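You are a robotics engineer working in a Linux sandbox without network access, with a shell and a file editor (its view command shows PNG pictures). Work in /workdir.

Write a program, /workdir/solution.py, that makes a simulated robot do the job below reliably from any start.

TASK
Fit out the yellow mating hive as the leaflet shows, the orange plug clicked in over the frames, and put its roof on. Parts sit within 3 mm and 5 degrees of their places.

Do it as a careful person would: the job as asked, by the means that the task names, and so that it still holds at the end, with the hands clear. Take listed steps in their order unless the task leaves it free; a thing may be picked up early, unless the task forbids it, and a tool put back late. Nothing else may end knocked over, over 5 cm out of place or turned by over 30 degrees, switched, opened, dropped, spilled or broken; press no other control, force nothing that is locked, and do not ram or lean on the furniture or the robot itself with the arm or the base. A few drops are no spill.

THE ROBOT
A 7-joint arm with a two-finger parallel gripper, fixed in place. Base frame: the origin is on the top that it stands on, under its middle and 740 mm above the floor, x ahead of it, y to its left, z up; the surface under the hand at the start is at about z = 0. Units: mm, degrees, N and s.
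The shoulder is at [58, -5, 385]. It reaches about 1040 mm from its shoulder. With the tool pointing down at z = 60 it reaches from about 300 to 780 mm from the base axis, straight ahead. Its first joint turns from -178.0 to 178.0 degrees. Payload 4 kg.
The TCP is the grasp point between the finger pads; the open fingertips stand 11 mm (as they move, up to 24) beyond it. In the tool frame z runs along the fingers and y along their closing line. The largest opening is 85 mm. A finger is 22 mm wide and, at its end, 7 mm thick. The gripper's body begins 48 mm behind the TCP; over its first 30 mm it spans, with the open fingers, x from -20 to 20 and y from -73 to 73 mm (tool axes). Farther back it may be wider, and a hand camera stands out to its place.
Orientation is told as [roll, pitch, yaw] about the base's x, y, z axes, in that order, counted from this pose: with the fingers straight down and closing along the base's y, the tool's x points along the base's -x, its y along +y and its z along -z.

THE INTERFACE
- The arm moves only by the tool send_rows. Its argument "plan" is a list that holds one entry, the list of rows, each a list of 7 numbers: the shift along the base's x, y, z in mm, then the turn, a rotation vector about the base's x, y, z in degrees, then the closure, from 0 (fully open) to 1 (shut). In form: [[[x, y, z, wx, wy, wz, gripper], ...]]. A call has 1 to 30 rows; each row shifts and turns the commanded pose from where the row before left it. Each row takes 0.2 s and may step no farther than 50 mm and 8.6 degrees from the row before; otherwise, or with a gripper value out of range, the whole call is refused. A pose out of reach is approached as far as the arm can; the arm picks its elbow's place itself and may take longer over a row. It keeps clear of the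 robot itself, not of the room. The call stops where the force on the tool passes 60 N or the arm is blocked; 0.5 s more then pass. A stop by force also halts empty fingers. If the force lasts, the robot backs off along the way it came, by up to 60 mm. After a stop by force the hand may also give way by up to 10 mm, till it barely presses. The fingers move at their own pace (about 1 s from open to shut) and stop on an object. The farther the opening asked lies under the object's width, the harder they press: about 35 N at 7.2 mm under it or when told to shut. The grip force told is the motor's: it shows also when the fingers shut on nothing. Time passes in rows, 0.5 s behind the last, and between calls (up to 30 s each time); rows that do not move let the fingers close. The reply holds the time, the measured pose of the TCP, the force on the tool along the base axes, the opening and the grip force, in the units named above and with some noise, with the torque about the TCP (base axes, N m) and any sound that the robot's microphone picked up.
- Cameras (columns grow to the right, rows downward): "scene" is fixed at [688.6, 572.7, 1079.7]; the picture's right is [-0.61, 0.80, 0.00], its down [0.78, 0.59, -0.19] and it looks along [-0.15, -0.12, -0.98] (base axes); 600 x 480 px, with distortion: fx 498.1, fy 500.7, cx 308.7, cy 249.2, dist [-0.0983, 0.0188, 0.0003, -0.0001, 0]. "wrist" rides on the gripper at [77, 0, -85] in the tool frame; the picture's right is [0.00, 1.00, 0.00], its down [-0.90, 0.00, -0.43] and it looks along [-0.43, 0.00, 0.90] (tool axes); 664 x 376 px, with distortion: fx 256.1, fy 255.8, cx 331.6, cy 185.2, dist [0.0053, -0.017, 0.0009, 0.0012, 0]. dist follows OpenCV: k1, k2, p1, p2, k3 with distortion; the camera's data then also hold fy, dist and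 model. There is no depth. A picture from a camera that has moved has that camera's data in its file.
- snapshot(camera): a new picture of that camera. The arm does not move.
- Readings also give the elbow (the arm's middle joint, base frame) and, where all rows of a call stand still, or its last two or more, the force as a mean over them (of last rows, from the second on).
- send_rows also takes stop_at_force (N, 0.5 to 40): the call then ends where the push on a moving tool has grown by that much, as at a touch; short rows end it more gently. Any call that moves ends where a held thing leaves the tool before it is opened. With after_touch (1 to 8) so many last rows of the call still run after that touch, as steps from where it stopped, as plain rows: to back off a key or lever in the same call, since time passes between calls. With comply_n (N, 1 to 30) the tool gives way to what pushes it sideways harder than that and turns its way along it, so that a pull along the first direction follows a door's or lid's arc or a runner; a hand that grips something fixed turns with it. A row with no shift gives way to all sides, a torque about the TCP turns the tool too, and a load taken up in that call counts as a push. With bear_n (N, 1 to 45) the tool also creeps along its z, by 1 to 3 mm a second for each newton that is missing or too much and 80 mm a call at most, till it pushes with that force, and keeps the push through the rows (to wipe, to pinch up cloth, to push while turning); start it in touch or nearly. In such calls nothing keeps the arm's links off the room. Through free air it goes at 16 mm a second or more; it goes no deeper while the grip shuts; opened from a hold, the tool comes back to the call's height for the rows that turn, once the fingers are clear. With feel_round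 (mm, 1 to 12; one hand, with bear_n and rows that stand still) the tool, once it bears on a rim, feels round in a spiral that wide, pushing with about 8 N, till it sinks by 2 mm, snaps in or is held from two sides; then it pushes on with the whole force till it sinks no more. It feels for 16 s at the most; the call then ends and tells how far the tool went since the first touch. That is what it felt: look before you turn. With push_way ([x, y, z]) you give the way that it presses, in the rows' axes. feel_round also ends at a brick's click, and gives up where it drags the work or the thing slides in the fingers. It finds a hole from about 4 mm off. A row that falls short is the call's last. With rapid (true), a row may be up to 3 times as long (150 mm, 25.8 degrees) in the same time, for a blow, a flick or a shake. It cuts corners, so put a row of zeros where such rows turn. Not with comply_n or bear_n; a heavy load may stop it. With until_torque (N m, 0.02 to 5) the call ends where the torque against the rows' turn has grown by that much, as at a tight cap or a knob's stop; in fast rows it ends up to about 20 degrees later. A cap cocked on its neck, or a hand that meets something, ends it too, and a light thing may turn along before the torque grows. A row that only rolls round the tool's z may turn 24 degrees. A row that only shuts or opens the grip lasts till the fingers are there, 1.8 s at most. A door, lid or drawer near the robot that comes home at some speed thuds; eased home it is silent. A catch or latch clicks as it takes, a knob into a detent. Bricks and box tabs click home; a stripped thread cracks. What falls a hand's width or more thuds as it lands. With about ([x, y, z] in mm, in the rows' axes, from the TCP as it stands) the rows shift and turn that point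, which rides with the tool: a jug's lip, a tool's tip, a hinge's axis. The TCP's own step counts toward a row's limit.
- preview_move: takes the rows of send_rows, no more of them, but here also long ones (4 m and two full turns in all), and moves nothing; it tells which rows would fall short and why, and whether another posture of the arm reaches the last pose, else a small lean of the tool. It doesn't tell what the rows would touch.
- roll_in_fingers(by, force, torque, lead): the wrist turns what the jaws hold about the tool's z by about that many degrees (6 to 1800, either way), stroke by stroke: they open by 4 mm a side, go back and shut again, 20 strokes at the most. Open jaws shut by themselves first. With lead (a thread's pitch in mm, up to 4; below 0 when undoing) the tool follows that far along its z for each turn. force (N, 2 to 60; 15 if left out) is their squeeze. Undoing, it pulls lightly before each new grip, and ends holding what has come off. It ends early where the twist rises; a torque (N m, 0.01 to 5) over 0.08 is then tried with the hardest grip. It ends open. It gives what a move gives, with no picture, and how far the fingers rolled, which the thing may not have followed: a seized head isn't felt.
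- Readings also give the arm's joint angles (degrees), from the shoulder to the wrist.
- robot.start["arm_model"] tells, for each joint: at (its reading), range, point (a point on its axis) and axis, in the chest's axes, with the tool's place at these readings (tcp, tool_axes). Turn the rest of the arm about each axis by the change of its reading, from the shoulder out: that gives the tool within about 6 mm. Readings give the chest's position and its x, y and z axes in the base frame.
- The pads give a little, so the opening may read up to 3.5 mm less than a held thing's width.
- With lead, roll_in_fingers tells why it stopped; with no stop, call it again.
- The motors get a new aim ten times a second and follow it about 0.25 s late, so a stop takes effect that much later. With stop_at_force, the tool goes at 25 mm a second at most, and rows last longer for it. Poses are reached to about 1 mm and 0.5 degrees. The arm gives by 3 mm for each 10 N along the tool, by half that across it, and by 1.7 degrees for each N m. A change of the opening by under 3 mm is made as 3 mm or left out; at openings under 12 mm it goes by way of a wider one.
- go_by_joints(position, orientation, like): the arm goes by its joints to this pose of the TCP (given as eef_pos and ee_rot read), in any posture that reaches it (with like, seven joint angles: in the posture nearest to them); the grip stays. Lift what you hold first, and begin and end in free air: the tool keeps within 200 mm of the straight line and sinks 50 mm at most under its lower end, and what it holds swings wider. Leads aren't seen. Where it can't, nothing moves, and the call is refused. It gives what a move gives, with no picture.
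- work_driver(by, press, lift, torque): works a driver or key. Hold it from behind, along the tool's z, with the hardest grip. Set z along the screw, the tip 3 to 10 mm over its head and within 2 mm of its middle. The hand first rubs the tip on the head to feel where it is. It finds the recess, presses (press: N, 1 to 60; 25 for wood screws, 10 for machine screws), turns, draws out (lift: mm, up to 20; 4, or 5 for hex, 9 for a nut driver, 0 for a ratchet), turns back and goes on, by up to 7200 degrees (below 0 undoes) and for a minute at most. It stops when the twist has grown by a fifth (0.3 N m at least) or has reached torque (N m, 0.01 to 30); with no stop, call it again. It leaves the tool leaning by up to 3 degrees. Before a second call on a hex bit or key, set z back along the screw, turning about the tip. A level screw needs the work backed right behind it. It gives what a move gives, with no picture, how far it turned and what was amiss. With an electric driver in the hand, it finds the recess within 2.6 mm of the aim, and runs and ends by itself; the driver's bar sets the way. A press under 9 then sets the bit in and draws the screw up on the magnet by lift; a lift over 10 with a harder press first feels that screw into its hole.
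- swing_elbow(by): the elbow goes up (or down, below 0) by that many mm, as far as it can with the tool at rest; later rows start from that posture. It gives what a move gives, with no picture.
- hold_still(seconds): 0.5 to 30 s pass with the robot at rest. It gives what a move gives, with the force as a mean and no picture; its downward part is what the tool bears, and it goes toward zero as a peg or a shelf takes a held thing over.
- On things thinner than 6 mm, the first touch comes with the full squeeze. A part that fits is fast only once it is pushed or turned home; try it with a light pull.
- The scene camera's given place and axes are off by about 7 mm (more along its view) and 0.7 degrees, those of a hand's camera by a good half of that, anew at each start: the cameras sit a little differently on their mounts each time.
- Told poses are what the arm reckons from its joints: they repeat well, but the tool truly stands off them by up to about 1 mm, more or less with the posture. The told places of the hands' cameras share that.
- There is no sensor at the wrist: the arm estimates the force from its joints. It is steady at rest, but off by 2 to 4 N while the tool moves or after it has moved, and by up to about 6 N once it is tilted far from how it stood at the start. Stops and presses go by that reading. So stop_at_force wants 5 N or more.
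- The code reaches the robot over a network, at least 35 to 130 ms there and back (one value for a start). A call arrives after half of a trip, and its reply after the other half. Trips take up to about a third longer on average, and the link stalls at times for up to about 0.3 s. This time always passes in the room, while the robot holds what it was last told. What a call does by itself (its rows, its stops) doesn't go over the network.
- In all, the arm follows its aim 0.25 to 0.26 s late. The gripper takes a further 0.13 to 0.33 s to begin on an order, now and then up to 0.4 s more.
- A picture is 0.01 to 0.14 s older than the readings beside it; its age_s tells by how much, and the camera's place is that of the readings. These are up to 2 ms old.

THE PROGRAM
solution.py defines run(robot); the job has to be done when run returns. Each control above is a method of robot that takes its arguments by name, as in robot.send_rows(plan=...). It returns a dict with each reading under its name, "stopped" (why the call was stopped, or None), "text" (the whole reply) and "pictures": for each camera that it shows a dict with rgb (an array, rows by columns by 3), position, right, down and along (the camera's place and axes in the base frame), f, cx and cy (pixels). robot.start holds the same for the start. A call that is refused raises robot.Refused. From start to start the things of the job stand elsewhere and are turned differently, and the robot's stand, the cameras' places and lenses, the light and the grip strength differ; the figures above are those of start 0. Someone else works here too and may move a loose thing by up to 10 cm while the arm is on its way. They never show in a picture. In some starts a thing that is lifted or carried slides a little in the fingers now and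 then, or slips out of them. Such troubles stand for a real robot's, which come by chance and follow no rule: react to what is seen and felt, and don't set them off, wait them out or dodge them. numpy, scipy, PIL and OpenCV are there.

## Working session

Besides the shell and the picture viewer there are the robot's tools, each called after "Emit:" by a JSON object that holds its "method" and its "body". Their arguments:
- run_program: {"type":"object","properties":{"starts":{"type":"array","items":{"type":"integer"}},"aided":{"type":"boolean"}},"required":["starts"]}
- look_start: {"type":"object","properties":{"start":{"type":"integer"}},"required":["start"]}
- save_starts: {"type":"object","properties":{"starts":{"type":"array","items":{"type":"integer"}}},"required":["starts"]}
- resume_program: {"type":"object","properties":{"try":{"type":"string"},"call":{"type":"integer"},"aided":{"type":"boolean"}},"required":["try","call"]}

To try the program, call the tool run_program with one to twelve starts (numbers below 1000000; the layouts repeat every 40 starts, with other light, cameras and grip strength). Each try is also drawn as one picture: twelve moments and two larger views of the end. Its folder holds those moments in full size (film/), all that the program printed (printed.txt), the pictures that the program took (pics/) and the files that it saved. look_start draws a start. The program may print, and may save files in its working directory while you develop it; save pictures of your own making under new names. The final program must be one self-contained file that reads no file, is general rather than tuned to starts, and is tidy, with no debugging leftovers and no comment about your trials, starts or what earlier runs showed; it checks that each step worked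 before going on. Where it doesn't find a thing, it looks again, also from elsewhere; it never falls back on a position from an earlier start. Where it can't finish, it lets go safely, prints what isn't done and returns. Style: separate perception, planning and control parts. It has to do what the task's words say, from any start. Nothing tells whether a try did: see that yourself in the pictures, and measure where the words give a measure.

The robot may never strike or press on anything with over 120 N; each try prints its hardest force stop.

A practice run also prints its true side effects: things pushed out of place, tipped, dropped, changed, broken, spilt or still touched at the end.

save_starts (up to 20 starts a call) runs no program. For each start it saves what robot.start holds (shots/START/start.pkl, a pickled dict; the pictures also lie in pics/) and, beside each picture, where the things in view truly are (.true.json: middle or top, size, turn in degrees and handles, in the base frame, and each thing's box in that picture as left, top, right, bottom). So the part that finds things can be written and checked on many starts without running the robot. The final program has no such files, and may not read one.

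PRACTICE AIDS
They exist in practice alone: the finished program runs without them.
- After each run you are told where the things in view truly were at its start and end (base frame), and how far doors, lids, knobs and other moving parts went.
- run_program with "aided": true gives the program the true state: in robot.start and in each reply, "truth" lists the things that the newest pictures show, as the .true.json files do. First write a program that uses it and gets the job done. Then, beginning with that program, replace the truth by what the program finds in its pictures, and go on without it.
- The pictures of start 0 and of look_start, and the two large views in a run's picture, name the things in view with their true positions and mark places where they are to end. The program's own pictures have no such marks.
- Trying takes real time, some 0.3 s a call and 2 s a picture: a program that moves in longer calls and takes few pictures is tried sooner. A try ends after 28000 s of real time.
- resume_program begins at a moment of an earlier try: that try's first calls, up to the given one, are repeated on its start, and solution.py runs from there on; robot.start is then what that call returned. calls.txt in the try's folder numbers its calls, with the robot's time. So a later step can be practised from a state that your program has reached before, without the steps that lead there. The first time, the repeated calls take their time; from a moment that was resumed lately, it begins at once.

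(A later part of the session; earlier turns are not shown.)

```bash
cd /workdir/dev; cat p6_control.py p4_kit.py
```

```text
# =============================================================================
# Control: moving the arm, working the fingers, taking pictures
# =============================================================================

class Trouble(Exception):
    """A step has not gone as planned."""


class Dropped(Trouble):
    """The held thing has left the fingers."""


class Hopeless(Trouble):
    """Trying again would not help."""


def ramped_strides(length, top, gain):
    """The lengths of the rows of one call, which grow and shrink by `gain`, and cover at most this length."""
    for count in range(1, 31):
        rank = np.arange(1, count + 1)
        strides = np.minimum(gain * np.minimum(rank, rank[::-1]), top)
        if strides.sum() >= length:
            break
    return strides * min(length / strides.sum(), 1.0)


class Control:
    """The robot, commanded by poses. `aim` is the commanded pose, and `pose` the measured one."""

    def __init__(self, robot, hand):
        self.robot, self.hand, self.clicked = robot, hand, False
        self.note(robot.start)
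        self.aim = self.pose
        self.arm = Kinematics(robot.start["arm_model"], np.array(robot.start["chest position"]))
        self.cameras = {"wrist": Camera([3, 3, 3, 0.4, 0.4, 0.4]), "scene": Camera([8, 8, 12, 0.7, 0.7, 0.7])}
        self.closure = float(np.clip(1 - self.opening / 85, 0, 1))

    def note(self, reading):
        self.reading, self.hand.pose = reading, pose_of_reading(reading)
        self.clicked |= bool(re.search(r"heard:.*(snap|click)", reading.get("text") or ""))

    @property
    def pose(self):
        return self.hand.pose

    @property
    def posture(self):
        return np.array(self.reading["joint angles"], float)

    @property
    def opening(self):
        return self.reading["gripper_width"]

    def send(self, steps, **options):
        rows = [[float(value) for value in step] + [self.closure] for step in steps]
        self.note(self.robot.send_rows(plan=[rows], **options))
        stop = self.reading["stopped"] or ("out of reach" if "out of reach" in self.reading["text"] else "")
        self.aim = self.pose if stop else functools.reduce(nudged, steps, self.aim)
        if "left the tool" in stop:
            raise Dropped("it slipped out of the fingers")
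        return stop

    def feel(self, poses, stride=45.0, **options):
        """Move through the poses, starting and ending gently; why the move was stopped, if it was."""
        path = [self.aim] + list(poses)
        marks = np.cumsum([0] + [max(apart(a, b) * np.array([1, 5.5])) + 1e-6 for a, b in zip(path, path[1:])])
        stretch = max(np.hypot(*self.arm.wrist(pose)[:2]) for pose in path)
        gain, done, stop = np.interp(stretch, (560, 660), (12, 4)), 0.0, ""
        while done < marks[-1] - 1e-7 and not stop:
            places = done + np.cumsum(ramped_strides(marks[-1] - done, stride, gain))
            numbers = np.interp(places, marks, np.arange(len(path))) - 1e-9
            rows = [nudged(path[int(n)], n % 1 * difference(path[int(n) + 1], path[int(n)])) for n in numbers]
            done, stop = places[-1], self.send([difference(b, a) for a, b in zip([self.aim] + rows, rows)], **options)
        return stop

    def move(self, poses, stride=45.0):
        """Move through free air. If the outstretched arm stalls, it goes on from where it has got to."""
        for _ in range(4):
            path, idle = through([self.aim] + poses, 5), np.array(self.reading["force"])
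            stop = self.feel(poses, stride)
            pushed = np.linalg.norm(self.reading["force"] - idle) > 15
            if "blocked" not in stop or pushed or self.arm.slack(self.pose) > 60:
                break
            done = np.argmin([apart(self.pose, pose)[0] for pose in path])
            poses = [shift(*(self.pose - path[done])[:2, 3]) @ pose for pose in path[done:]]
        if not stop and apart(self.pose, poses[-1])[0] > 2:
            stop = self.send([np.zeros(6)])
            self.aim = self.pose
        if self.reading["stopped"] or apart(self.pose, poses[-1])[0] > 12:
            raise Trouble(f"the arm did not get through ({stop})")

    def settle(self, pose):
        """Move straight to a pose, and correct what is missing."""
        self.move([pose], 20)
        for _ in range(2):
            if not within(self.pose, pose, 0.3, 0.15):
                self.aim = self.pose
                self.move([pose])

    def press(self, most):
        """Push down ever harder, giving way to the sides, till something clicks or the force is reached."""
        idle = np.array(self.reading["force"])
        for _ in range(20):
            force = self.reading["force"] - idle
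            if self.clicked or force[2] > most or self.send([np.r_[0.15 * force[:2], -1.5, 0, 0, 0]] * 2):
                break

    def swing(self, posture):
        """Go by the joints to a posture in free air; whether the arm has found a way."""
        pose = self.arm.forward(posture[None])[0][0]
        try:
            self.note(self.robot.go_by_joints(position=pose[:3, 3].tolist(), like=posture.tolist(),
                                              orientation=angles_of_pose(pose).tolist()))
        except self.robot.Refused:
            return False
        self.aim = self.pose
        if self.reading["stopped"]:
            raise Trouble(f"the arm did not get through ({self.reading['stopped']})")
        return True

    def set_opening(self, opening):
        self.closure = float(np.clip(1 - opening / 85, 0, 1))
        self.send([np.zeros(6)])

    def look(self, name):
        self.send([np.zeros(6)])
        return self.view(name, self.robot.snapshot(camera=name)["pictures"][name])

    def view(self, name, picture):
        tool, opening = self.pose.copy(), round(min(self.opening, 85))
        if name == "wrist":
            axes = np.c_[picture["right"], picture["down"], picture["along"]]
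            tool[:3, :3] = Rotation.from_matrix(axes @ WRIST_MOUNT[:3, :3].T).as_matrix()
            self.hand.pose = tool
            hand = [(finger_shape(opening), tool), (knuckle_shape(opening), tool)]
            return View(picture, self.cameras[name], hand, tool)
        robot = [(finger_shape(opening), tool), (palm_shape(opening), tool), (STAND, np.eye(4)), (POLE, np.eye(4))]
        return View(picture, self.cameras[name], robot + self.arm.bodies(self.posture))


# How far a pose may be off, along and about the axes.
FLAT = (12, 12, 0.05, 0.02, 0.02, 8)
ON_TABLE = (12, 12, 0.6, 0.2, 0.2, 8)  # as the arm's own errors make it seem
IN_SLOT = (2, 3, 2, 2, 2, 2)
IN_RACK = (0.2, 3, 1, 0.5, 2, 1)
SEATED = (1.2, 1.2, 0.3, 0.3, 0.3, 1)
IN_HAND = (0.5, 0.7, 1.5, 0.4, 3, 0.4)
SLIPPED = (3, 0.7, 3, 0.5, 4, 0.5)
COCKED = (3, 1.5, 3, 4, 4, 2)
MISJUDGED = (8, 8, 6, 0.7, 0.7, 3)  # by a camera that is not calibrated
ADRIFT = (8, 8, 8, 8, 8, 8)
WORKSPACE = 1150

# A fitted pose, the share of its border that the pictures bear out, and how many points of that border show.
Fit = collections.namedtuple("Fit", "share count pose")
NO_FIT = Fit(0.0, 0, None)


def table_doubt(view):
    return ON_TABLE if view.tool is not None and view.camera.calibrated else FLAT


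def best_of(fits):
    return max(fits, key=lambda found: found.share * found.count ** 0.25, default=NO_FIT)


def settle_on_table(view, shape, pose, others):
    unknown = Unknown(shape, pose, shift(*carry(pose, shape.centre)), table_doubt(view), others)
    fit([view], [unknown], (5, 4, 3, 2, 1.5))
    share, count = agreement(view, shape, unknown.pose, others)
    framed = view.shows(view.project(carry(unknown.pose, shape.skin(20)))).mean()
    return Fit(share * min(1.0, 0.5 + framed), count, unknown.pose)


def spots(view, marks, radius, height, others, near):
    """Places on the table over which the picture shows a patch of these materials, the likeliest first."""
    centre, span = (np.zeros(2), WORKSPACE) if near is None else near
    cell = np.clip(radius / 12, 3, 8)
    steps = np.arange(-span - radius, span + radius, cell)
    x, y = np.meshgrid(centre[0] + steps, centre[1] + steps)
    points = np.stack([x, y, 0 * x + height], -1)
    uv, rays = view.project(points), points - view.pose[:3, 3]
    cover = np.max([lookup(view.likeness(mark), uv) for mark in marks], 0)
    cover *= view.shows(uv, 0) & (unit(rays) @ view.pose[:3, 2] > 0.45)
    marked = cover > 0.1
    cover[marked] *= np.isinf(view.cast(others, unit(rays[marked]))[0])
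    core, wide = (cv2.GaussianBlur(cover, (0, 0), size * radius / cell) for size in (0.45, 1.0))
    patch = core - 0.9 * wide
    peak = (patch == cv2.dilate(patch, np.ones((7, 7)))) & (patch > 0.03)
    peak &= np.hypot(x - centre[0], y - centre[1]) < span
    return points[peak][np.argsort(-patch[peak])]


def bar_handles(width):
    """A hanging part is taken across its top bar, or by a lug when it lies flat."""
    return [Handle((0, 0, -5), "x", width, (0, -25, 25))] + [
        Handle((0, y, -5), "z", 10, (0, -6, 6), range(0, 360, 10)) for y in (-61, 61)]


def edge_handles(width, edge, side, foot):
    """A hanging part may also be taken across any of its edges, or by the lip of its top bar."""
    points = [(0, y, z) for y in (-side, side) for z in (-35, -60, foot)] + [(0, 0, foot)]
    return [Handle(point, "x", edge, tilts=ALL_ROUND) for point in points] + [
        Handle((0, y, -5), "x", width, tilts=ALL_ROUND) for y in (-61, -45, 45, 61)] + [
        Handle((x, y, -5), "z", 10, tilts=(90, 270)) for x in (-4.3, 4.3) for y in (-36, -18, 0, 18, 36)]


class Kit:
    """Where the things are, as far as the pictures have shown."""

    def __init__(self):
        self.bench = None
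        self.hand = Thing("hand", finger_shape(85))
        self.leaflet = Thing("leaflet", LEAFLET, [PAPER], [LEAFLET_LEAN])
        self.hive = Thing("hive", HIVE, [YELLOW, LINER], handles=[
            Handle((0, y, RIM - 2.5), "y", 5, (-90, -45, 0, 45, 90), (0,)) for y in (-71.5, 71.5)] + [
            Handle((x, 0, RIM - 2.5), "x", 4.6, (-40, 0, 40), (0,)) for x in (-118.7, 118.7)])
        self.rack = Thing("rack", RACK, [PINE, COMB, BROWN])
        self.rest = Thing("plug rest", REST, [BROWN], period=0)
        self.gate = Thing("gate", GATE, [RED], [turn(x=75.56), turn(x=-90), turn(x=180)], handles=[
            Handle((0, -1.5, 76), "x", 50, tilts=range(-60, 61, 5)),
            Handle((0, -1.5, 55), "x", 50, tilts=range(-110, 111, 10)),
            Handle((0, -1.5, 15), "x", 50, tilts=range(40, 321, 10)),
            Handle((0, -12, 72), "x", 26, tilts=range(-90, 91, 10)),
            Handle((0, -1.5, 40), "z", 80, tilts=range(0, 360, 20))], spares=[
            Handle((0, -13, 70), "x", 26, tilts=range(95, 266, 5))] + [
            Handle((0, -1.5, z), "x", 50, tilts=range(95, 266, 5)) for z in (35, 55)])
        self.feeder = Thing("feeder", FEEDER, [BLUE], [turn(), turn(y=90), turn(x=90)], 180, [
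            Handle((0, 0, 83), "y", 12), Handle((0, 0, 70), "x", 50, (-35, 35), range(-110, 111, 10))], [
            Handle((0, y, z), "x", 50, tilts=ALL_ROUND) for y in (-44, 0, 44) for z in (12, 45, 78)] + [
            Handle((x, y, 84), "x", 3, tilts=range(-45, 46, 15)) for x in (-23.5, 23.5) for y in (-30, 30)] + [
            Handle((0, y, 84), "y", width, (0, -6, 6), range(-60, 61, 15))
            for y, width in ((-54.5, 3), (0, 12), (54.5, 3))])
        self.excluder = Thing("excluder", EXCLUDER, [WHITE], [turn(y=88.64), turn(x=83.25)], 180,
                              bar_handles(8), edge_handles(8, 4, 53.5, -91))
        self.frames = [Thing(f"frame {number}", FRAME, [PINE, COMB], [turn(y=88.5), turn(x=80.3), turn()], 180,
                             bar_handles(14), edge_handles(14, 10, 51, -83)) for number in (1, 2, 3, 4)]
        twists = (0, -12, 12, -24, 24)
        self.board = Thing("crown board", BOARD, [PLY], handles=[
            Handle((0, 0, 17), "x", 12, (0, -22, 22), twists=twists), Handle((0, 0, 17), "y", 76)], spares=[
            Handle((x, y, 3), "z", 6, tilts=ALL_ROUND) for x in (-104, 0, 104) for y in (-57, 0, 57) if x or y])
        self.plug = Thing("plug", PLUG, [ORANGE], [turn(y=90), turn(y=62.6), turn(y=180)], 0, [
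            Handle((0, 0, 9), "y", 27.5, tilts=range(-180, 180, 5))], [Handle((0, 0, 9), "x", 27.5, tilts=ALL_ROUND)])
        self.roof = Thing("roof", ROOF, [BROWN], period=180, handles=[
            Handle((0, 0, 53), "y", 18, (0, -18, 18, -34, 34), twists=twists)])
        self.parts = self.frames + [self.excluder, self.gate, self.feeder, self.board, self.plug, self.roof]
        for thing, place in zip(self.parts, RACK_FRAMES + [RACK_EXCLUDER]):
            thing.carrier, thing.local, thing.seat = self.rack, place, place
        self.things = [self.hive, self.feeder, self.board, self.rack, self.roof, self.leaflet, self.gate, self.plug,
                       self.rest, self.excluder] + self.frames

    def bodies(self, *without):
        """Shape and pose of all known things but these and what they carry."""
        return [(thing.shape, thing.pose) for thing in self.things
                if thing.known and not any(thing is other or thing.rides(other) for other in without)]

    def obstacles(self, *without):
        """The bodies, the robot's stand, and the wall, which runs behind the robot and the leaflet."""
        fixed = [(STAND, np.eye(4)), (POLE, np.eye(4))]
        if self.leaflet.known:
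            foot, top = carry(self.leaflet.pose, [(0, 0, 0), (0, 0, 307)])
            mirrored = np.cross(top, foot)[2] < 0
            fixed.append((WALL, turn(z=heading(top)) @ (shift(z=1500) @ turn(x=180) if mirrored else turn())))
        return self.bodies(*without) + fixed

    def loose(self):
        return [thing for thing in self.things if thing.carrier is None]

    def standing(self):
        """The things that are known to rest on the table."""
        return [thing for thing in self.loose() if thing.known and thing.levelled(thing.pose) is not None]

    def mark_bench(self):
        """Note the stretch of the bench that the things stand on: it is sure to bear a part."""
        feet = np.vstack([carry(pose, shape.skin(20)) for shape, pose in self.bodies()] + [[(60, 0, 0)]])
        self.bench = cv2.convexHull(feet[feet[:, 2] < 12, :2].astype(np.float32))

    def inland(self, site):
        """How far a place lies inside that stretch."""
        return cv2.pointPolygonTest(self.bench, (float(site[0]), float(site[1])), True)

    def over_hive(self, thing):
        """Whether a thing lies in the hive or on it."""
        if not thing.known:
            return False
        points = carry(inverse(self.hive.pose) @ thing.pose, thing.shape.skin(12))
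        return bool(np.all(np.abs(points[:, :2]) < (116, 69), axis=1).any())

    def laden(self, thing):
        """The shape of a thing together with what it carries."""
        load = [box for other in self.things if other.carrier is thing for box in other.shape.boxes_at(other.local)]
        return Shape(thing.shape.boxes + load, thing.shape.rods) if load else thing.shape

    def plausible(self, thing, pose):
        """Whether a thing can rest in this pose: borne under its middle, and not deep inside anything."""
        points = carry(pose, thing.shape.skin(5))
        gaps = np.min([points[:, 2]] + [shape.distance(carry(inverse(other), points))
                                        for shape, other in self.obstacles(thing)], 0)
        contacts, middle = points[gaps < 3.5, :2].astype(np.float32), carry(pose, [thing.shape.centre])
        if self.leaflet.known and UNDER_LEAFLET.distance(carry(inverse(upright(self.leaflet.pose)), middle)) < 0:
            return False
        return gaps.min() > -3 and len(contacts) > 0 \
            and cv2.pointPolygonTest(cv2.convexHull(contacts), middle[0, :2].tolist(), True) > -9

    # ---- fitting near a given pose

    def unknown(self, thing, sigma, pose):
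        pivot = shift(*carry(pose, thing.shape.centre))
        if thing.carrier is self.hand:
            pivot = self.hand.pose @ shift(z=15) @ turn(y=heading(self.hand.pose[2, [2, 0]]))
        elif thing.carrier is self.rack:
            pivot = pose @ shift(z=8 - thing.seat[2, 3])
        elif thing.carrier is not None:
            pivot[:3, :3] = thing.carrier.pose[:3, :3]
        others = [(other.shape, other.pose) for other in self.things if other.known and other is not thing]
        if self.excluder.rides(self.hive) and (thing is self.hive or thing.rides(self.hive)):
            others.append((SHADOW, self.hive.pose))
        return Unknown(thing.shape, pose, pivot, sigma, others)

    def refit(self, views, thing, sigma, pose):
        fits = []
        for reaches in ((4, 3, 2, 1.5) if views[0].tool is None else (6, 4, 3, 2, 1.5), (2, 1.5, 1.5)):
            unknown = self.unknown(thing, sigma, pose)
            fit(views, [unknown], reaches)
            shares, counts = np.array([agreement(view, thing.shape, unknown.pose, unknown.others + view.robot)
                                       for view in views]).T
            fits.append(Fit(shares @ counts / max(counts.sum(), 1), counts.sum(), unknown.pose))
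            if fits[0].share > 0.7:
                break
        return max(fits, key=lambda found: found.share)

    def remeasure(self, views, thing):
        """The fit of a part that does not lie on the table; it is taken to be in its seat if that looks as good."""
        if thing.carrier is self.rack:
            slot, foot = self.rack.pose @ thing.seat, (0, 0, 8 - thing.seat[2, 3])
            leaning = []
            for lean in (0, -6, 6, -12, 12, -18, 18, -24, 24):
                if best_of(leaning).share < 0.7:
                    leaning.append(self.refit(views, thing, IN_RACK, slot @ turned_about(np.eye(4), foot, y=lean)))
            return max(leaning, key=lambda found: found.share + 0.15 * (found is leaning[0]))
        found = self.refit(views, thing, IN_SLOT, thing.pose)
        if thing.seat is None:
            return found
        seated = self.refit(views, thing, SEATED, thing.carrier.pose @ thing.seat)
        return found if seated.share < 0.75 and found.share > max(seated.share + 0.07, 0.6) else seated

    def sight_hive(self, view):
        """The fit of the hive in the picture of a camera that is not calibrated yet."""
        hive, others = self.hive, self.bodies(self.hive) + view.robot
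        poses = [raised(hive.pose, height) @ turn(z=yaw) for height in (-10, -5, 0, 5, 10) for yaw in (-2, 0, 2)]
        guesses = search(view, HIVE, poses, others, 28, 2.0)
        found = best_of(self.refit([view], hive, MISJUDGED, guess) for _, guess in guesses[:3])
        if found.share < 0.7:
            moved = self.find(view, hive, (hive.centre[:2], 150), hive.pose)
            found = best_of([found, self.refit([view], hive, MISJUDGED, moved.pose)]) if moved.share else found
        return found

    def landing_board(self, view, pose):
        """How much speaks for the landing board of a hive in this pose, or against it."""
        points = carry(pose, HIVE.skin(4)[HIVE.skin(4)[:, 1] < -76])
        rays, uv = points - view.pose[:3, 3], view.project(points)
        depth = view.cast([(HIVE, pose)] + self.bodies(self.hive) + view.robot, unit(rays))[0]
        seen = view.shows(uv) & (depth > np.linalg.norm(rays, axis=1) - 1)
        return (lookup(view.likeness(LINER), uv[None])[0] - 0.3)[seen].sum()

    def calibrate(self, views, sightings):
        """Fit the cameras' errors to pictures in which the hive seems to stand so; whether they all agree then."""
        ahead, reverse = (sum(self.landing_board(view, pose @ turn(z=yaw)) for view, pose in zip(views, sightings))
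                          for yaw in (0, 180))
        sightings = [pose @ turn(z=180 * (reverse > ahead)) for pose in sightings]
        unknown = self.unknown(self.hive, FLAT, upright(sightings[-1]))
        reconcile(views, sightings, unknown)
        fit(views, [unknown], (3, 2, 1.5, 1.5), calibrate=True)
        for view in views:
            view.camera.calibrated = True
        for thing in self.loose():
            if thing.known:
                thing.pose = unknown.pose @ (turn() if thing is self.hive else inverse(sightings[0]) @ thing.pose)
        shares = [agreement(view, HIVE, unknown.pose, unknown.others + view.robot)[0] for view in views]
        self.hive.sure = bool(min(shares) > 0.55)
        return self.hive.sure

    def learn(self, view, but=()):
        Chart(view, self.bodies()).learn(but)

    def track(self, view, thing):
        """Bring a thing's pose up to date. True if seen, False if it has gone, None if the picture does not tell."""
        level, close = thing.levelled(thing.pose) if thing.carrier is None else None, view.tool is not None
        if level is not None:
            found = self.refit([view], thing, table_doubt(view), level)
        else:
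            found = self.remeasure([view], thing) if close else NO_FIT
        if found.count < 25:
            return None
        if found.share < 0.6 and level is not None:
            other = self.find(view, thing, (thing.centre[:2], 150), level)
            if other.share > max(found.share + 0.1, 0.55) and other.count > 0.6 * found.count:
                found = other
        if found.share < 0.45:
            thing.sure &= found.share > 0.3
            return None if found.share > 0.3 else False
        if close or not np.less(thing.offset(found.pose, thing.pose), (7, 15)).all():
            thing.pose, thing.sure = found.pose, close
        return True

    def gauge(self, view, part):
        """Measure how a part sits in the fingers, where it may have sunk or turned; whether it shows there."""
        tool, others = self.hand.pose, self.bodies(part) + view.robot
        down, pads = -unit(tool[2, :3] * (1, 0, 1)), (0, 0, 15)

        def trials(sigma, drops, turns):
            poses = [tool @ raised(turned_about(part.local, pads, **angles), drop, down)
                     for drop in drops for angles in turns]
            guesses = search(view, part.shape, poses, others, 4, 2.0, tool[:3, [0, 2]].T)
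            return [self.refit([view], part, sigma, guess) for _, guess in guesses[:8]]

        def merit(found):
            move = inverse(tool) @ found.pose @ inverse(part.local)
            slide = carry(move, pads) - pads
            oddness = np.linalg.norm(slide - 0.7 * max(slide @ down, 0) * down) + 0.3 * np.linalg.norm(rotvec(move))
            left_over = uncovered(view, part.shape, found.pose, RED) if part is self.gate else 0
            return found.share + 0.09 * (found is fits[0]) - oddness / 80 - 3 / (found.count + 1) - left_over / 1500

        fits = [self.refit([view], part, IN_HAND, part.pose)]
        fits += trials(SLIPPED, (0, 6, 12), [{"y": angle} for angle in range(-16, 17, 4)])
        if max(fits, key=merit).share < 0.78:
            fits += trials(SLIPPED, (0, 6, 12, 18, 24), [{"y": angle} for angle in range(-60, 61, 5)])
            fits += trials(COCKED, (0,), [{"x": angle} for angle in range(-20, 21, 4)])
        found = max(fits, key=merit)
        if found.share >= 0.35:
            part.pose = found.pose
        return found.share >= 0.35

    # ---- searching

    def find(self, view, thing, near=None, like=None):
        """The best fit of a thing on the table, `near` (place, radius) or anywhere, turned `like` a pose or anyhow."""
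        shape, others = self.laden(thing), self.bodies(thing) + view.robot
        marked = np.isin(shape.material, thing.marks)
        low, high = shape.low[marked].min(0), shape.high[marked].max(0)
        middle, radius = (low + high) / 2, np.linalg.norm(np.sort(high - low)[1:]) / 2
        step = np.clip(800 / shape.radius, 4, 20)
        if like is None:
            fits, turns = [], [turn(z=yaw) @ rest for rest in thing.rests
                               for yaw in np.arange(0, max(thing.period, 1) if abs(rest[2, 2]) > 0.99 else 360, step)]
        else:
            fits = [settle_on_table(view, shape, like, others)]
            turns = [turn(z=yaw) @ like for yaw in step * np.arange(-(50 // step), 50 // step + 1)]
        turns = [shift(*-carry(pose, middle)[:2]) @ pose for pose in turns]
        for spot in spots(view, thing.marks, radius, carry(turns[0], middle)[2], others, near)[:8]:
            gap, tried = np.clip(0.06 * shape.radius * view.scale(spot), 1.3, 2.5), []
            for _, pose in search(view, shape, shift(*spot[:2]) @ np.array(turns), others, 0.5 * radius + 5, gap):
                if len(tried) < 4 and all(thing.offset(pose, other)[1] > 25 for other in tried):
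                    tried.append(pose)
                    fits.append(settle_on_table(view, shape, pose, others))
                    if 0.3 < fits[-1].share < 0.8:
                        fits += [settle_on_table(view, shape, slid, others)
                                 for _, slid in search(view, shape, [fits[-1].pose], others, 18, 1.3)]
            if best_of(fits).share > 0.65:
                break
        return best_of(fits)

    def spot(self, view, thing, near=None):
        """Search the table for a thing, by default all round the hive; whether it was found."""
        if near is None and self.hive.known and thing is not self.hive:
            near = self.hive.centre[:2], 520 if thing is self.leaflet else 700
        found = self.find(view, thing, near)
        seen = found.share > 0.5 and (self.bench is None or self.inland(found.pose[:2, 3]) > -150)
        if seen:
            thing.pose, thing.sure = found.pose, False
        return seen

    def update(self, view):
        """Look for all things on the table in a picture of the whole bench."""
        for thing in self.loose():
            if self.track(view, thing) is False if thing.known else thing.last is None:
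                thing.sure = False
                self.spot(view, thing)
        self.learn(view)

    def quest(self, views, thing, centre, span):
        odds, bodies = views[0].camera.odds(), self.bodies(thing)
        return Quest([Chart(view, bodies).weigh(odds) for view in views], thing.shape, bodies, centre, span)

    def seek(self, views, thing, centre):
        """The merit and the fit of the best pose, whatever it is, in which close pictures show a part near a place."""
        quest, tried, results = self.quest(views, thing, centre, 260), [], [(0.0, NO_FIT)]

        def examine(pose, sigma=ADRIFT):
            found = self.refit(views, thing, sigma, pose)
            colours = quest.rate(found.pose[None] @ shift(*thing.shape.centre))[0]
            framed = sum(view.shows(view.project(carry(found.pose, thing.shape.centre)), 10) for view in views)
            if found.count > 60 and framed > 1 and (colours > 0 or found.share > 0.8) \
                    and self.plausible(thing, found.pose):
                results.append(((found.share + 0.5 * colours) * found.count ** 0.25, found))
                results.sort(key=lambda result: -result[0])

        for hint in thing.hints:
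            examine(hint, IN_SLOT)
        for view in views[-3:]:
            if (lying := self.find(view, thing, (centre, 260))).share > 0.6:
                examine(lying.pose, ON_TABLE)
        for pose in quest.best(thing.hints):
            if len(tried) < 12 and not any(np.less(thing.offset(pose, other), (12, 15)).all() for other in tried):
                tried.append(pose)
                examine(pose)
        for step in quest.random.normal(0, 3, (12, 6)):
            if 0.3 < results[0][1].share < 0.75:
                examine(nudged(results[0][1].pose @ shift(*thing.shape.centre), step) @ shift(*-thing.shape.centre))
        return results[0]

    def recover(self, views, centre):
        """Check the parts round a place against close pictures, and search these for all that are lost."""
        shaken = {}
        for thing in self.parts:
            if thing.known and thing.levelled(thing.pose) is None and np.linalg.norm(thing.centre[:2] - centre) < 260:
                found = self.remeasure(views, thing)
                if found.count > 60 and found.share < 0.6:
                    shaken[thing] = thing.carrier, thing.local, thing.seat, thing.sure
                elif found.count > 60:
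                    thing.pose = found.pose
        for thing in shaken:
            thing.lose()
        while True:
            lost = [thing for thing in self.parts if not thing.known and thing.last is not None]
            finds = {shape: self.seek(views, thing, centre) for shape, thing in {t.shape: t for t in lost}.items()}
            shape = max(finds, key=lambda shape: finds[shape][1].share, default=None)
            if shape is None or finds[shape][1].share < 0.58:
                break
            pose = finds[shape][1].pose
            thing = min((thing for thing in lost if thing.shape is shape), key=lambda thing: apart(thing.last, pose)[0])
            level = thing.levelled(pose)
            thing.pose, thing.sure = pose if level is None else level, True
        for thing, state in shaken.items():
            if not thing.known:
                found = self.refit(views, thing, IN_SLOT, thing.last)
                if found.count <= 60 or found.share > 0.4:
                    (thing.carrier, thing.local, thing.seat, thing.sure), thing.last = state, None
```

```bash
cd /workdir/dev; sed -n 262,440p p5_planning.py
```

```text
        self.cost = 7 / np.sqrt(touching.sum()) + abs(twist) / 8 if touching.sum() > 3 else np.inf
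        self.before = turned_about(self.tool, self.pinch, z=twist)
        self.lever = shape.centre - self.pinch

    def poorness(self, *poses):
        """A cost for small pads and for the torque of the thing's weight about the closing line in these poses."""
        return self.cost + max(abs(np.cross(self.lever, pose[2, :3]) @ self.tool[:3, 1]) for pose in poses) / 15

    def suits(self, rest):
        """Whether the hand comes from above, and clears the table, while the thing rests on it in this pose."""
        tool = rest @ self.tool
        return tool[2, 2] < -0.3 and hand_clearance(tool, self.width + 5, []) >= 0.8


@functools.lru_cache(None)
def grips_at(shape, handle, levels):
    """All grips on a handle in which the hand touches the shape with its pads alone.

    Each of the `levels` is the row of a resting pose that gives heights over the table; it adds the depth of
    grip at which the fingertips just clear the table then.
    """
    grips, aside = [], shift(z=1000)
    frame = shift(*handle.point) @ {"x": turn(z=90), "y": turn(), "z": turn(x=90)}[handle.closing] @ TOOL_DOWN
    fingers = finger_shape(round(handle.width + 5)).skin(40) - (0, 0, fingertip(handle.width))
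    for slide, tilt, side in itertools.product(handle.slides, handle.tilts, (0, 180)):
        line_up = frame @ shift(x=slide) @ turn(y=tilt) @ turn(z=side)
        deepest = [(1.6 - (fingers @ row[:3]).min() - row[3]) / row[2] for row in levels @ line_up if row[2] < -0.3]
        for bite in {12, 8, 5, 2, -1, -4} | {round(bite, 1) for bite in deepest if -7 < bite < 8}:
            tip = line_up @ shift(z=bite)
            grip = Grip(shape, tip, handle.width, 0)
            if grip.cost < 4 and hand_clearance(aside @ grip.tool, grip.width + 4, [(shape, aside)], 2.0) > 1.2:
                grips += [Grip(shape, tip, handle.width, twist) if twist else grip for twist in handle.twists]
    return grips


def grips_of(thing, handles):
    levels = tuple(tuple(rest[2]) for rest in thing.attitudes)
    return [grip for handle in handles for grip in grips_at(thing.shape, handle, levels)]


class Choice:
    """Grips for one end of a move; `rate` gives a grip's cost there, which is endless if it cannot be used."""

    def __init__(self, grips, pose, rate):
        self.grips, self.rate = sorted(grips, key=lambda grip: grip.poorness(pose)), functools.lru_cache(None)(rate)

    def spread(self, rest):
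        """For each turn of the hand the best usable grip that suits a rest, as {grip: cost}."""
        found = {}
        for grip in self.grips:
            kind = tuple(np.round(grip.before[:3, :3], 2).flat)
            if kind not in found and grip.suits(rest) and self.rate(grip) < np.inf:
                found[kind] = grip
        return {grip: grip.cost + self.rate(grip) for grip in found.values()}


HOVER = 70.0
SLANTS = [carry(turn(z=yaw), (1, 0, 1)) for yaw in range(0, 360, 45)]

# A held thing is brought to `entry` mm over its place, and measured again `low` mm over it.
# `local` is the pose in the frame of the thing that takes it, if that is not the table.
Place = collections.namedtuple("Place", "pose entry low cost local", defaults=[30.0, 8.0, 0.0, None])
# The hand comes and goes with this opening along `way`, a vector that rises by 1.
Room = collections.namedtuple("Room", "cost opening way")
Plan = collections.namedtuple("Plan", "cost grip start place taking leaving onward")
# The shut fingertips go from one tool pose to another, bearing on a thing or pushing it.
Stroke = collections.namedtuple("Stroke", "start end bearing cost", defaults=[20.0])


class Planner:
    """Chooses how to take a thing so that it can be brought to one of several places."""

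    def __init__(self, kinematics, kit):
        self.arm, self.kit = kinematics, kit
        self.failures = []  # tool poses that have given trouble

    @staticmethod
    def lifts(thing, start, bodies):
        """The ways, as (cost, way), along which a thing can be lifted from where it is."""
        skin, own = carry(start, thing.shape.skin(6)), start[:3, 2] / max(start[2, 2], 0.1)
        ways = [(0.0, own)] * int(0.9 < start[2, 2] < 0.999) + [(0.0, UP)] + [(1.5, way) for way in SLANTS]
        enough = min(clearance(skin + UP, bodies, 1.0), 1.0) - 1.5
        free = [(cost, way) for cost, way in ways
                if all(clearance(skin + height * way, bodies, 1.0) > enough for height in (6, 15, 30, 50, HOVER))]
        return free or ways[:1]

    def room(self, tool, width, margins, bodies, own, ways=((0.0, UP),)):
        """The best room for the hand to come to a tool pose round the body `own`, or to leave it."""
        best, shut = Room(np.inf, None, UP), hand_clearance(tool, width, bodies)
        for margin in margins if shut >= 0.8 else ():
            opening = min(width + 2 * margin, 85)
            least = min(shut, hand_clearance(tool, opening, bodies))
            for cost, way in ways if least >= 0.8 else ():
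                stroke = (raised(tool, height, way) for height in (0, 12, 30, 50, HOVER))
                if all(hand_clearance(pose, opening, bodies + [own], 1.0) >= 0.8 for pose in stroke):
                    cost += 2 / least + 1.5 / margin + 3 * sum(within(tool, other, 30, 17) for other in self.failures)
                    best = Room(cost, opening, way) if cost < best.cost else best
                    break
            if least > 5 and best.opening:
                break
        return best

    def taking(self, thing, start, grip, bodies, ways):
        """The room for picking a thing up; a twisted grip also needs room for the thing to turn."""
        for share in (0.5, 1.0) if grip.twist else ():
            turned = start @ turned_about(np.eye(4), grip.pinch, z=share * grip.twist)
            if clearance(carry(turned, thing.shape.skin(15)) + 4 * UP, bodies, 4.0) < 3:
                return Room(np.inf, None, UP)
        margins = (30, 20) if grip.twist else (9, 6, 4, 2.5)
        return self.room(start @ grip.before, grip.width, margins, bodies, (thing.shape, start), ways)

    def leaving(self, thing, place, grip, bodies):
        return self.room(place.pose @ grip.tool, grip.width, (6, 4, 2.5), bodies, (thing.shape, place.pose))

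    def ease(self, tools, height):
        """A cost for how near the limits of reach a vertical stroke above each tool pose lies."""
        slack = np.minimum(self.arm.slack(tools), self.arm.slack(raised(tools, height)))
        cost = 6 / (np.abs(slack) + 6) + 0.8 * (1 + tools[..., 2, 2])
        return np.where((slack < 0) | (tools[..., 2, 2] > -0.3), np.inf, cost)

    def stroke(self, tool, top, router):
        """The postures in which the arm can go down to a tool pose, and up again."""
        paths, sound = self.arm.follow(self.arm.postures(top), through([top, tool, top]))
        return np.array([path[0] for path in paths[sound] if router.arm_room(path) > 0]).reshape(-1, 7)

    def carrying(self, thing, grip, pick, way, place, bodies):
        """A cost for the arm's postures from the pick to the place, and the way if it needs no change of posture."""
        router = Router(self.arm, bodies, grip.width, (thing.shape, inverse(grip.tool)))
        put, hover = place.pose @ grip.tool, raised(pick, HOVER, way)
        postures = self.stroke(pick, hover, router)
        if not len(postures) or not len(self.stroke(put, raised(put, place.entry), router)):
            return np.inf, []
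        route = router.route(postures, hover, raised(put, place.entry), [put])
        return (2.5, []) if route is None else (min(route[0] / 4, 2.0), sum(route[1], []) + [put])

    def plan(self, thing, start, places, grips):
        """The best plan to bring a thing from a pose to one of the places with one of the grips, or None."""
        bodies = self.kit.obstacles(thing)
        costs = np.array([self.ease(place.pose @ np.array([grip.tool for grip in grips]), place.entry) + place.cost
                          for place in places])
        costs += self.ease(start @ np.array([grip.before for grip in grips]), HOVER)
        costs += [grip.poorness(start, places[0].pose) for grip in grips]
        ways, rooms, plans = self.lifts(thing, start, bodies), {}, []
        for index, number in zip(*np.unravel_index(np.argsort(costs, axis=None), costs.shape)):
            cost, grip, place = costs[index, number], grips[number], places[index]
            best = min((plan.cost for plan in plans), default=np.inf)
            if cost + 1.0 >= best or len(plans) > 12:
                break
            taking = rooms[number] = rooms.get(number) or self.taking(thing, start, grip, bodies, ways)
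            if cost + taking.cost < best:
                leaving = self.leaving(thing, place, grip, bodies)
                cost += taking.cost + leaving.cost
                if cost < best:
                    strain, onward = self.carrying(thing, grip, start @ grip.before, taking.way, place, bodies)
                    if strain < np.inf:
                        plans.append(Plan(cost + strain, grip, start, place, taking, leaving, onward))
        return min(plans, key=lambda plan: plan.cost, default=None)

    def takers(self, thing, handles):
        """The choice of grips for picking a thing up."""
        start, bodies = thing.pose, self.kit.obstacles(thing)
        ways = self.lifts(thing, start, bodies)

        def rate(grip):
            tool = start @ grip.before
            if self.ease(tool, HOVER) < np.inf and (room := self.taking(thing, start, grip, bodies, ways)).opening:
                if len(self.stroke(tool, raised(tool, HOVER, room.way), Router(self.arm, bodies, grip.width))):
                    return self.ease(tool, HOVER) + room.cost
            return np.inf
        return Choice(grips_of(thing, handles), start, rate)

    def givers(self, fitting):
        """The choice of grips for putting a part in its seat."""
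        thing, bodies, (places, grips) = fitting.thing, self.kit.obstacles(fitting.thing), self.seats(fitting)

        def rate(grip):
            eases = [self.ease(place.pose @ grip.tool, place.entry) + place.cost for place in places]
            costs = (eases[i] + self.leaving(thing, places[i], grip, bodies).cost
                     for i in np.argsort(eases)[:5] if eases[i] < np.inf)
```

```bash
cd /workdir/dev; grep -v " ok" /tmp/r0.txt | cut -c1-200; cat drops.py; cat lg.sh; cat build.sh
```

```text
4.24 roof lean LOOP push(47/45) push(35/40) push(49/80) push(9/45) rake(57/70) rake(29/50) rake(9/35) rake(43/50) rake(52/50) | h[-1, 237, 69] up[-0.0, -0.8, -0.6] r532 66s
8.16 crown board lean FAIL push(71/80) push(14/80) push(49/80) push(21/40) push(14/80) push(7/80) rake(33/30) | h[-17, -186, 20] up[0.0, 0.2, -1.0] r580 38s
8.20 roof lean FAIL push(76/80) push(75/80) rake(27/50) rake(43/50) push(77/80) | h[30, -242, 54] up[0.0, -0.6, -0.8] r592 40s
9.2 feeder table FAIL push(96/100) push(38/40) push(30/40) seat(14,2) shunt | h[38, 252, 25] up[-1.0, -0.0, -0.0] r773 23s
11.16 crown board lean LOOP rake(30/30) shunt rake(30/30) shunt rake(30/30) shunt rake(30/30) shunt rake(30/30) | h[98, -174, 12] up[-0.0, 0.0, -1.0] r625 280s
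14.19 crown board lean FAIL rake(70/70) push(40/80) push(56/80) push(70/80) push(30/40) | h[29, -162, 13] up[-0.1, 0.0, -1.0] r591 26s
16.20 roof lean LOOP push(0/80) push(0/80) push(0/80) push(0/80) push(0/80) push(0/80) push(0/80) push(0/80) push(0/80) | h[-29, 251, 71] up[-0.0, -0.8, -0.6] r636 69s
18.10 frame 1 deep FAIL shunt | h[-44, 4, 18] up[1.0, 0.0, 0.0] r735 4s
26.0 gate lean LOOP rake(35/35) push(38/45) rake(35/35) rake(50/50) rake(30/30) rake(30/30) rake(30/30) rake(30/30) rake(30/30) | h[-40, -137, 8] up[0.0, 1.0, 0.1] r844 39s
28.0 feeder table FAIL rake(130/130) push(73/80) | h[202, 46, 25] up[1.0, -0.0, -0.0] r425 13s
32.24 roof lean FAIL push(76/80) push(53/60) rake(105/30) shunt | h[-9, 191, 32] up[-0.0, 0.3, -1.0] r544 28s
35.26 roof lean LOOP rake(68/70) rake(69/70) rake(41/50) push(76/80) push(75/80) push(35/40) push(71/80) rake(71/70) push(45/60) | h[28, 211, 37] up[-0.1, 0.2, -1.0] r546 59s
38.24 roof lean LOOP push(8/40) push(35/40) push(17/80) push(33/40) push(53/60) push(67/80) push(52/60) push(46/60) push(53/60) | h[2, -258, 32] up[0.0, 0.3, -1.0] r436 66s
# practice: let go of each part once, somewhere on its way
DROP=dict(names=None,low=5,high=26,seed=0,times=1)
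_send,_lift=Control.send,Worker.lift
_D=dict(left=None,done=collections.Counter(),rng=None)
def _lift2(self,thing,plan):
    if _D['rng'] is None: _D['rng']=np.random.default_rng([DROP['seed'],int(abs(self.kit.hive.pose[0,3]))])
    want=(DROP['names'] is None or thing.name in DROP['names']) and _D['done'][thing.name]<DROP['times'] and not thing.astray
    _D['left']=int(_D['rng'].integers(DROP['low'],DROP['high'])) if want else None
    _lift(self,thing,plan)
def _send2(self,steps,**k):
    w=_S['w']
    if w.held is None or _D['left'] is None or k or not np.any(steps): return _send(self,steps,**k)
    if _D['left']>=len(steps): _D['left']-=len(steps); return _send(self,steps,**k)
    n=_D['left']; _D['left']=None; _D['done'][w.held.name]+=1; wide=float(np.clip(1-(w.plan.grip.width+9)/85,0,1))
    rows=[[float(x) for x in s]+[self.closure if i<n-1 else wide] for i,s in enumerate(steps[:n+2])]
    self.note(self.robot.send_rows(plan=[rows])); self.note(self.robot.send_rows(plan=[[[0]*6+[wide]]*3])); self.note(self.robot.send_rows(plan=[[[0]*6+[self.closure]]])); self.aim=self.pose
    _log('PRACTICE DROP',w.held.name,'in hive',carry(inverse(w.kit.hive.pose),w.held.centre),'width',self.opening,show=True)
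    if self.opening<max(w.plan.grip.width-5,1): raise Dropped('practice drop')
    raise Dropped('practice drop (still held?)')
Control.send,Worker.lift=_send2,_lift2
#!/bin/bash
# lg.sh run from to : condensed log between two call numbers
f=$(ls -d /workdir/runs/$(printf %03d ${1%.*})_start${1#*.})/log.txt
awk -v a=$2 -v b=$3 '{s=substr($0,2,4)+0} s>=a && s<=b' $f | grep -v -E "track.*True sh 0\.[7-9].*moved [0-2]\.[0-9] [0-1]\.[0-9]" | sed -E 's/ +/ /g; s/\[ /[/g; s/\.0? / /g' | cut -c1-${4:-170}
#!/bin/bash
cd /workdir/dev; cat p[0-9]_*.py > core.py; cp core.py ../solution.py
```

```bash
cd /workdir/dev; ./lg.sh 25.13 370 420 190 | head -80
```

```text
[370 647s] > inspect excluder
[373 650s] find excluder W sh 0.53 n 168 [139.6 197.1 3.2] 
[378 661s] find excluder W sh 0.55 n 173 [159.4 215.2 62.2] (1.5s)
[378 661s] track excluder W True sh 0.58 n 176 moved 0.3 0.2 TRUE[-2.2 1.8 -3.2] 
[378 661s] plan excluder cost 8.5 w8 gc2.5 tw0 open 26/20 way [0 0 1.] tilt 68->15 entry 114 (3.2s)
[378 661s] > pinch excluder
[382 671s] swing [0.6 -0.9 1.7 0 -0.9 -0.6 1.2]
[387 683s] track excluder W True sh 0.36 n 138 moved 34.8 30.8 TRUE[31.6 3.5 -3.1] 
[389 685s] plan excluder cost 8.7 w8 gc2.5 tw0 open 26/20 way [0 0 1.] tilt 68->15 entry 114 (3.8s)
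[389 685s] > pinch excluder
[391 693s] TROUBLE there is no free way
[394 694s] plan excluder cost 8.8 w8 gc2.5 tw0 open 26/20 way [0 0 1.] tilt 68->15 entry 114 (3.3s)
[394 694s] > pinch excluder
[396 700s] TROUBLE there is no free way
[399 702s] plan excluder cost 11.7 w8 gc2.5 tw0 open 26/20 way [0 0 1.] tilt 68->15 entry 114 (4.0s)
[399 702s] > pinch excluder
[402 716s] feel off [0.2 -0.2 -2.7 0.1 -0.1 -0.1] slack 224 
[406 718s] track excluder W False sh 0.15 n 126 moved 0 0 TRUE[29.6 3.5 -3.1] 
[406 718s] > doubt excluder
[406 718s] > doubt excluder
[408 720s] > inspect excluder
[411 726s] find excluder W sh 0.57 n 152 [140.3 196.9 62.1] 
[414 730s] find excluder W sh 0.48 n 194 [135.5 180.4 3.1] 
[414 730s] > hunt excluder
[414 730s] > examine 
[417 735s] track hive W True sh 0.58 n 223 moved 1.7 0.3 TRUE[-1.6 0.7 -0 ] 
[417 735s] track crown board W None sh 0.00 n 0 moved 0 0 TRUE[-0.8 1.7 0 ] 
[417 735s] track rack W None sh 0.00 n 0 moved 0 0 
[417 735s] track roof W None sh 0.00 n 0 moved 0 0 TRUE[-1.5 -0.9 -0.1] 
[417 735s] track plug W True sh 0.55 n 66 moved 2.3 1 TRUE[-3.2 1 0.2] 
[420 739s] track crown board W None sh 0.00 n 0 moved 0 0 TRUE[-0.8 1.7 0 ] 
[420 739s] track rack W True sh 0.65 n 79 moved 1.9 0 
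[420 739s] track roof W None sh 0.00 n 0 moved 0 0 TRUE[-1.5 -0.9 -0.1] 
[420 739s] track leaflet W None sh 0.76 n 21 moved 0 0 
[420 739s] track plug W None sh 0.63 n 19 moved 0 0 TRUE[-3.2 1 0.2] 
```

```bash
cd /workdir/dev; cat hook.py
```

```text
# ---- development hook ----
import time as _time, pickle as _pickle, base64 as _b64, traceback as _tb, zlib as _zlib
np.set_printoptions(precision=1, suppress=True, linewidth=200)
_S = dict(calls=0, w=None, truth=[], shots=0, depth=0, f=None)
def _log(*a, show=False):
    w = _S['w']; s = ' '.join([f"[{_S['calls']:3d} {w.control.reading['time'] if w else 0:4.0f}s]"] + [str(x) for x in a])
    if _S['f'] is None: _S['f'] = open('log.txt', 'w')
    print(s, file=_S['f'], flush=True)
    if show: print(s, flush=True)
class _Robot:
    def __init__(s, r): s.r, s.start, s.Refused = r, r.start, r.Refused
    def __getattr__(s, n):
        f = getattr(s.r, n)
        def g(**k):
            try: out = f(**k)
            except s.Refused as e: _log('   REFUSED', n, e, {a: np.round(b).tolist() for a, b in k.items() if a != 'plan'}, _S['w'].control.posture, _S['w'].control.pose[:3, 3]); raise
            _S['calls'] += 1
            if out.get('truth'): _S['truth'] = out['truth']
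            if n == 'snapshot':
                w = _S['w']; _S['shots'] += 1
                if SAVE: _pickle.dump(dict(cam=k['camera'], pic=out['pictures'][k['camera']], reading={a: b for a, b in w.control.reading.items() if a not in ('pictures',)}, state=_state(w, w.held is None and any(t.last is not None for t in w.kit.things)), truth=out.get('truth')), open(f"v{_S['calls']:03d}.pkl", 'wb'))
            else:
                extra = [l for l in out['text'].splitlines() if not l.startswith('stopped') and any(x in l.lower() for x in ('sound', 'heard', 'short', 'reach', 'click', 'thud', 'slid', 'left the'))]
                if out.get('stopped') or extra: _log('   !', n, {a: b for a, b in k.items() if a != 'plan'}, (out.get('stopped') or '').split(';')[0].replace('the force on the tool changed by as much as was asked','touch'), extra, 'F', out['force'], 'z', out['eef_pos'][2])
                elif n == 'go_by_joints': _log('   swing', np.array(out['joint angles']) - k['like'])
            return out
        return g
def _state(w, pal=True):
    k = w.kit; allt = k.things + [k.hand]
    return dict(pal={n: _zlib.compress(c.palette.astype(np.float16).tobytes(), 1) for n, c in w.control.cameras.items() if pal}, things=[(t.local, None if t.carrier is None else allt.index(t.carrier), t.sure, t.last) for t in allt], bench=k.bench,
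                cams={n: (c.error.copy(), list(c.greys), c.calibrated) for n, c in w.control.cameras.items()}, closure=w.control.closure,
                astray=[t.astray for t in allt], seats=[t.seat for t in allt], hints={i: t.hints for i, t in enumerate(allt)}, held=w.held and allt.index(w.held), model=_S['model'], calls=_S['calls'],
                clicked=w.control.clicked, width=w.plan and w.plan.grip.width, home=w.home)
def _restore(w, s):
    k = w.kit; allt = k.things + [k.hand]
    for t, (l, c, su, la) in zip(k.things, s['things']): t.local, t.carrier, t.sure, t.last = l, None if c is None else allt[c], su, la
    for n, p in s.get('pal', {}).items(): c = w.control.cameras[n]; c.palette[:] = np.frombuffer(_zlib.decompress(p), np.float16).reshape(c.palette.shape)
    for t, x in zip(allt, s.get('astray', ())): t.astray = x
    for t, x in zip(allt, s.get('seats', [t.seat if t.carrier is k.rack else None for t in allt])): t.seat = x
    w.control.clicked = s.get('clicked', False); k.bench = s['bench']; w.control.closure = s['closure']; _S['calls'] = s['calls']
    for n, (e, g, c) in s['cams'].items(): m = w.control.cameras[n]; m.error[:] = e; m.greys = g; m.calibrated = c; m.correct()
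    w.home = s.get('home', w.home); [setattr(allt[i], 'hints', p) for i, p in s['hints'].items()]; w.held = None if s['held'] is None else allt[s['held']]
def _wrap(cls, name, show, quiet=False):
    f = getattr(cls, name)
    def g(self, *a, **k):
        t = _time.process_time(); pre = show(self, a, None, None); _S['depth'] += quiet
        try: r = f(self, *a, **k)
        finally: _S['depth'] -= quiet
        m = show(self, a, r, pre or 0)
        if m and not _S['depth']: _log(f'  {name}', m, f'({_time.process_time() - t:.1f}s)' if _time.process_time() - t > 1.5 else '')
        return r
    setattr(cls, name, g)
def _rel(P, Q): return np.r_[(inverse(Q) @ P)[:3, 3], rotvec(inverse(Q) @ P)]
def _err(t):
    c = [np.array(x['centre']) - t.centre for x in _S['truth'] if x['name'].split()[-1] in t.name.split() and ('rest' in t.name) == ('rest' in x['name'])] if t.known else []
    return f' TRUE{min(c, key=np.linalg.norm)}' if c else ''
def _plan(s, a, r, pre):
    if pre is None: return
    if r is None: return a[0].name + ' None'
    T = r.start @ r.grip.tool; U = r.place.pose @ r.grip.tool
    return f"{a[0].name} cost {r.cost:.1f} w{r.grip.width} gc{r.grip.cost:.1f} tw{r.grip.twist} open {r.taking.opening}/{r.leaving.opening} way {r.taking.way} tilt {np.degrees(np.arccos(-T[2,2])):.0f}->{np.degrees(np.arccos(-U[2,2])):.0f} entry {r.place.entry} {'' if r.onward else 'SWING'}"
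def _gauge(s, a, r, pre):
    if pre is None: return [a[1].pose]
    return f"{a[1].name} {r} pick {s.debug[2].argmax()} sh {s.debug[0][s.debug[2].argmax()].share:.2f} dpart {_rel(a[1].pose, pre[0])} in hive {_rel(a[1].pose, s.hive.pose) if s.hive.known else ''}" + _err(a[1])
def _track(s, a, r, pre):
    if pre is None: _S['fit'] = NO_FIT; return [a[1].pose]
    d = a[1].offset(a[1].pose, pre[0]); t = a[1]
    if a[0].tool is not None or r is False or d[0] > 3: return f"{t.name} {'W' if a[0].tool is not None else 'S'} {r} sh {_S['fit'].share:.2f} n {_S['fit'].count} moved {d[0]:.1f} {d[1]:.1f}" + (f' local {_rel(t.pose, t.carrier.pose)}' if t.carrier else '') + _err(t)
def _refit(s, a, r, pre):
    if pre is not None: _S['fit'] = r
def _find(s, a, r, pre):
    if pre is None: return
    return f"{a[1].name} {'W' if a[0].tool is not None else 'S'} sh {r.share:.2f} n {r.count} " + ('NONE' if r.pose is None else str(carry(r.pose, a[1].shape.centre)))
def _hooks():
    _wrap(Planner, 'stage', lambda s, a, r, pre: _plan(s, [a[0].thing], r, pre), True); _wrap(Planner, 'clear_away', _plan, True); _wrap(Planner, 'rake', lambda s, a, r, pre: pre is not None and str(r and (r[0][:3, 3], r[1][:3, 3])), True); _wrap(Planner, 'plan', _plan); _wrap(Planner, 'shunt', lambda s, a, r, pre: pre is not None and (r and f'{r.cost:.1f} {_rel(r.place.pose, r.start)} at {r.grip.pinch}' or 'None'), True); _wrap(Kit, 'gauge', _gauge, True); _wrap(Kit, 'track', _track, True); _wrap(Kit, 'refit', _refit); _wrap(Kit, 'remeasure', _refit); _wrap(Kit, 'find', _find)
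    def _seek(s, a, r, pre):
        if pre is None: return
        f = r[1]; t = a[1]
        if f.pose is None: return t.name + ' none'
        c = carry(f.pose, t.shape.centre); e = [np.array(x['centre']) - c for x in _S['truth'] if x['name'].split()[-1] in t.name.split() and 'rest' not in x['name']]
        return f"{t.name} sh {f.share:.2f} n {f.count} at {c} up {f.pose[2, :3].round(2).tolist()}" + (f' TRUE{min(e, key=np.linalg.norm)}' if e else '')
    _wrap(Kit, 'seek', _seek, True); _wrap(Kit, 'sight_hive', lambda s, a, r, pre: pre is not None and f'{r.share:.2f}', True)
    doubt = Thing.doubt
    def d(self): _log(' > doubt', self.name); doubt(self)
    Thing.doubt = d
    _wrap(Control, 'feel', lambda s, a, r, pre: pre is not None and not r and apart(s.pose, a[0][-1])[0] > 2.5 and f'off {difference(s.pose, a[0][-1])} slack {s.arm.slack(a[0][-1]):.0f}')
    _wrap(Control, 'set_opening', lambda s, a, r, pre: pre is not None and a[0] == 0 and f"width {s.opening} F {s.reading['force']}")
    _wrap(Kit, 'calibrate', lambda s, a, r, pre: pre is not None and str(r) + ' '.join(str(c.error.round(2).tolist()) for c in {v.camera: 0 for v in a[0]}))
    for n in ('hunt', 'free', 'examine', 'inspect', 'pinch', 'shunt', 'lay_down', 'insert', 'verify'):
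        def wrap(n, f):
            def g(self, *a):
                x = getattr(a[0], 'thing', a[0]); _log(' >', n, getattr(x, 'name', ''), show=n in ('hunt', 'shunt', 'free')); return f(self, *a)
            return g
        setattr(Worker, n, wrap(n, getattr(Worker, n)))
    regain = Worker.regain
    def g(self, trouble):
        _log('TROUBLE', trouble, show=True); regain(self, trouble)
        _pickle.dump(_state(self), open(f"s_{_S['calls']:03d}.pkl", 'wb'))
    Worker.regain = g
_hooks()
_real_run = run
def run(robot):
    st = _pickle.loads(_b64.b64decode(STATE)) if STATE else None
    r = _Robot(robot); r.start = dict(robot.start)
    if st: r.start['arm_model'] = st['model']
    if 'eef_pos' not in r.start: r.start.update(robot.send_rows(plan=[[[0]*6+[st['closure']]]]))
    _S.update(model=r.start['arm_model'], calls=0, w=None, f=None, shots=0, truth=[])
    init, steps = Worker.__init__, Worker.steps
    def __init__(self, rb):
        init(self, rb); _S['w'] = self
        if st: _restore(self, st)
    def wrapped(self):
        def step(name, f):
            def g():
                _pickle.dump(_state(self), open(f"s_{name.replace(' ', '')}.pkl", 'wb')); _log('==', name, f'cpu {_time.process_time():.0f}')
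                return f()
            return name, g
        all_ = [step(n, f) for n, f in steps(self)]; names = [n.replace(' ', '') for n, _ in all_]
        if ONLY and ONLY[-1].endswith('+'): return all_[names.index(ONLY[0][:-1]):]
        return [s for s, n in zip(all_, names) if not ONLY or n in ONLY]
    Worker.__init__, Worker.steps = __init__, wrapped
    try:
        if 'experiment' in globals(): experiment(Worker(r))
        else: _real_run(r)
    except Exception: _log(_tb.format_exc()[-1200:], show=True)
    finally: Worker.__init__, Worker.steps = init, steps
    _pickle.dump(_state(_S['w']), open('s_end.pkl', 'wb')); _log('END', f"cpu {_time.process_time():.0f} shots {_S['shots']}", show=True)
```

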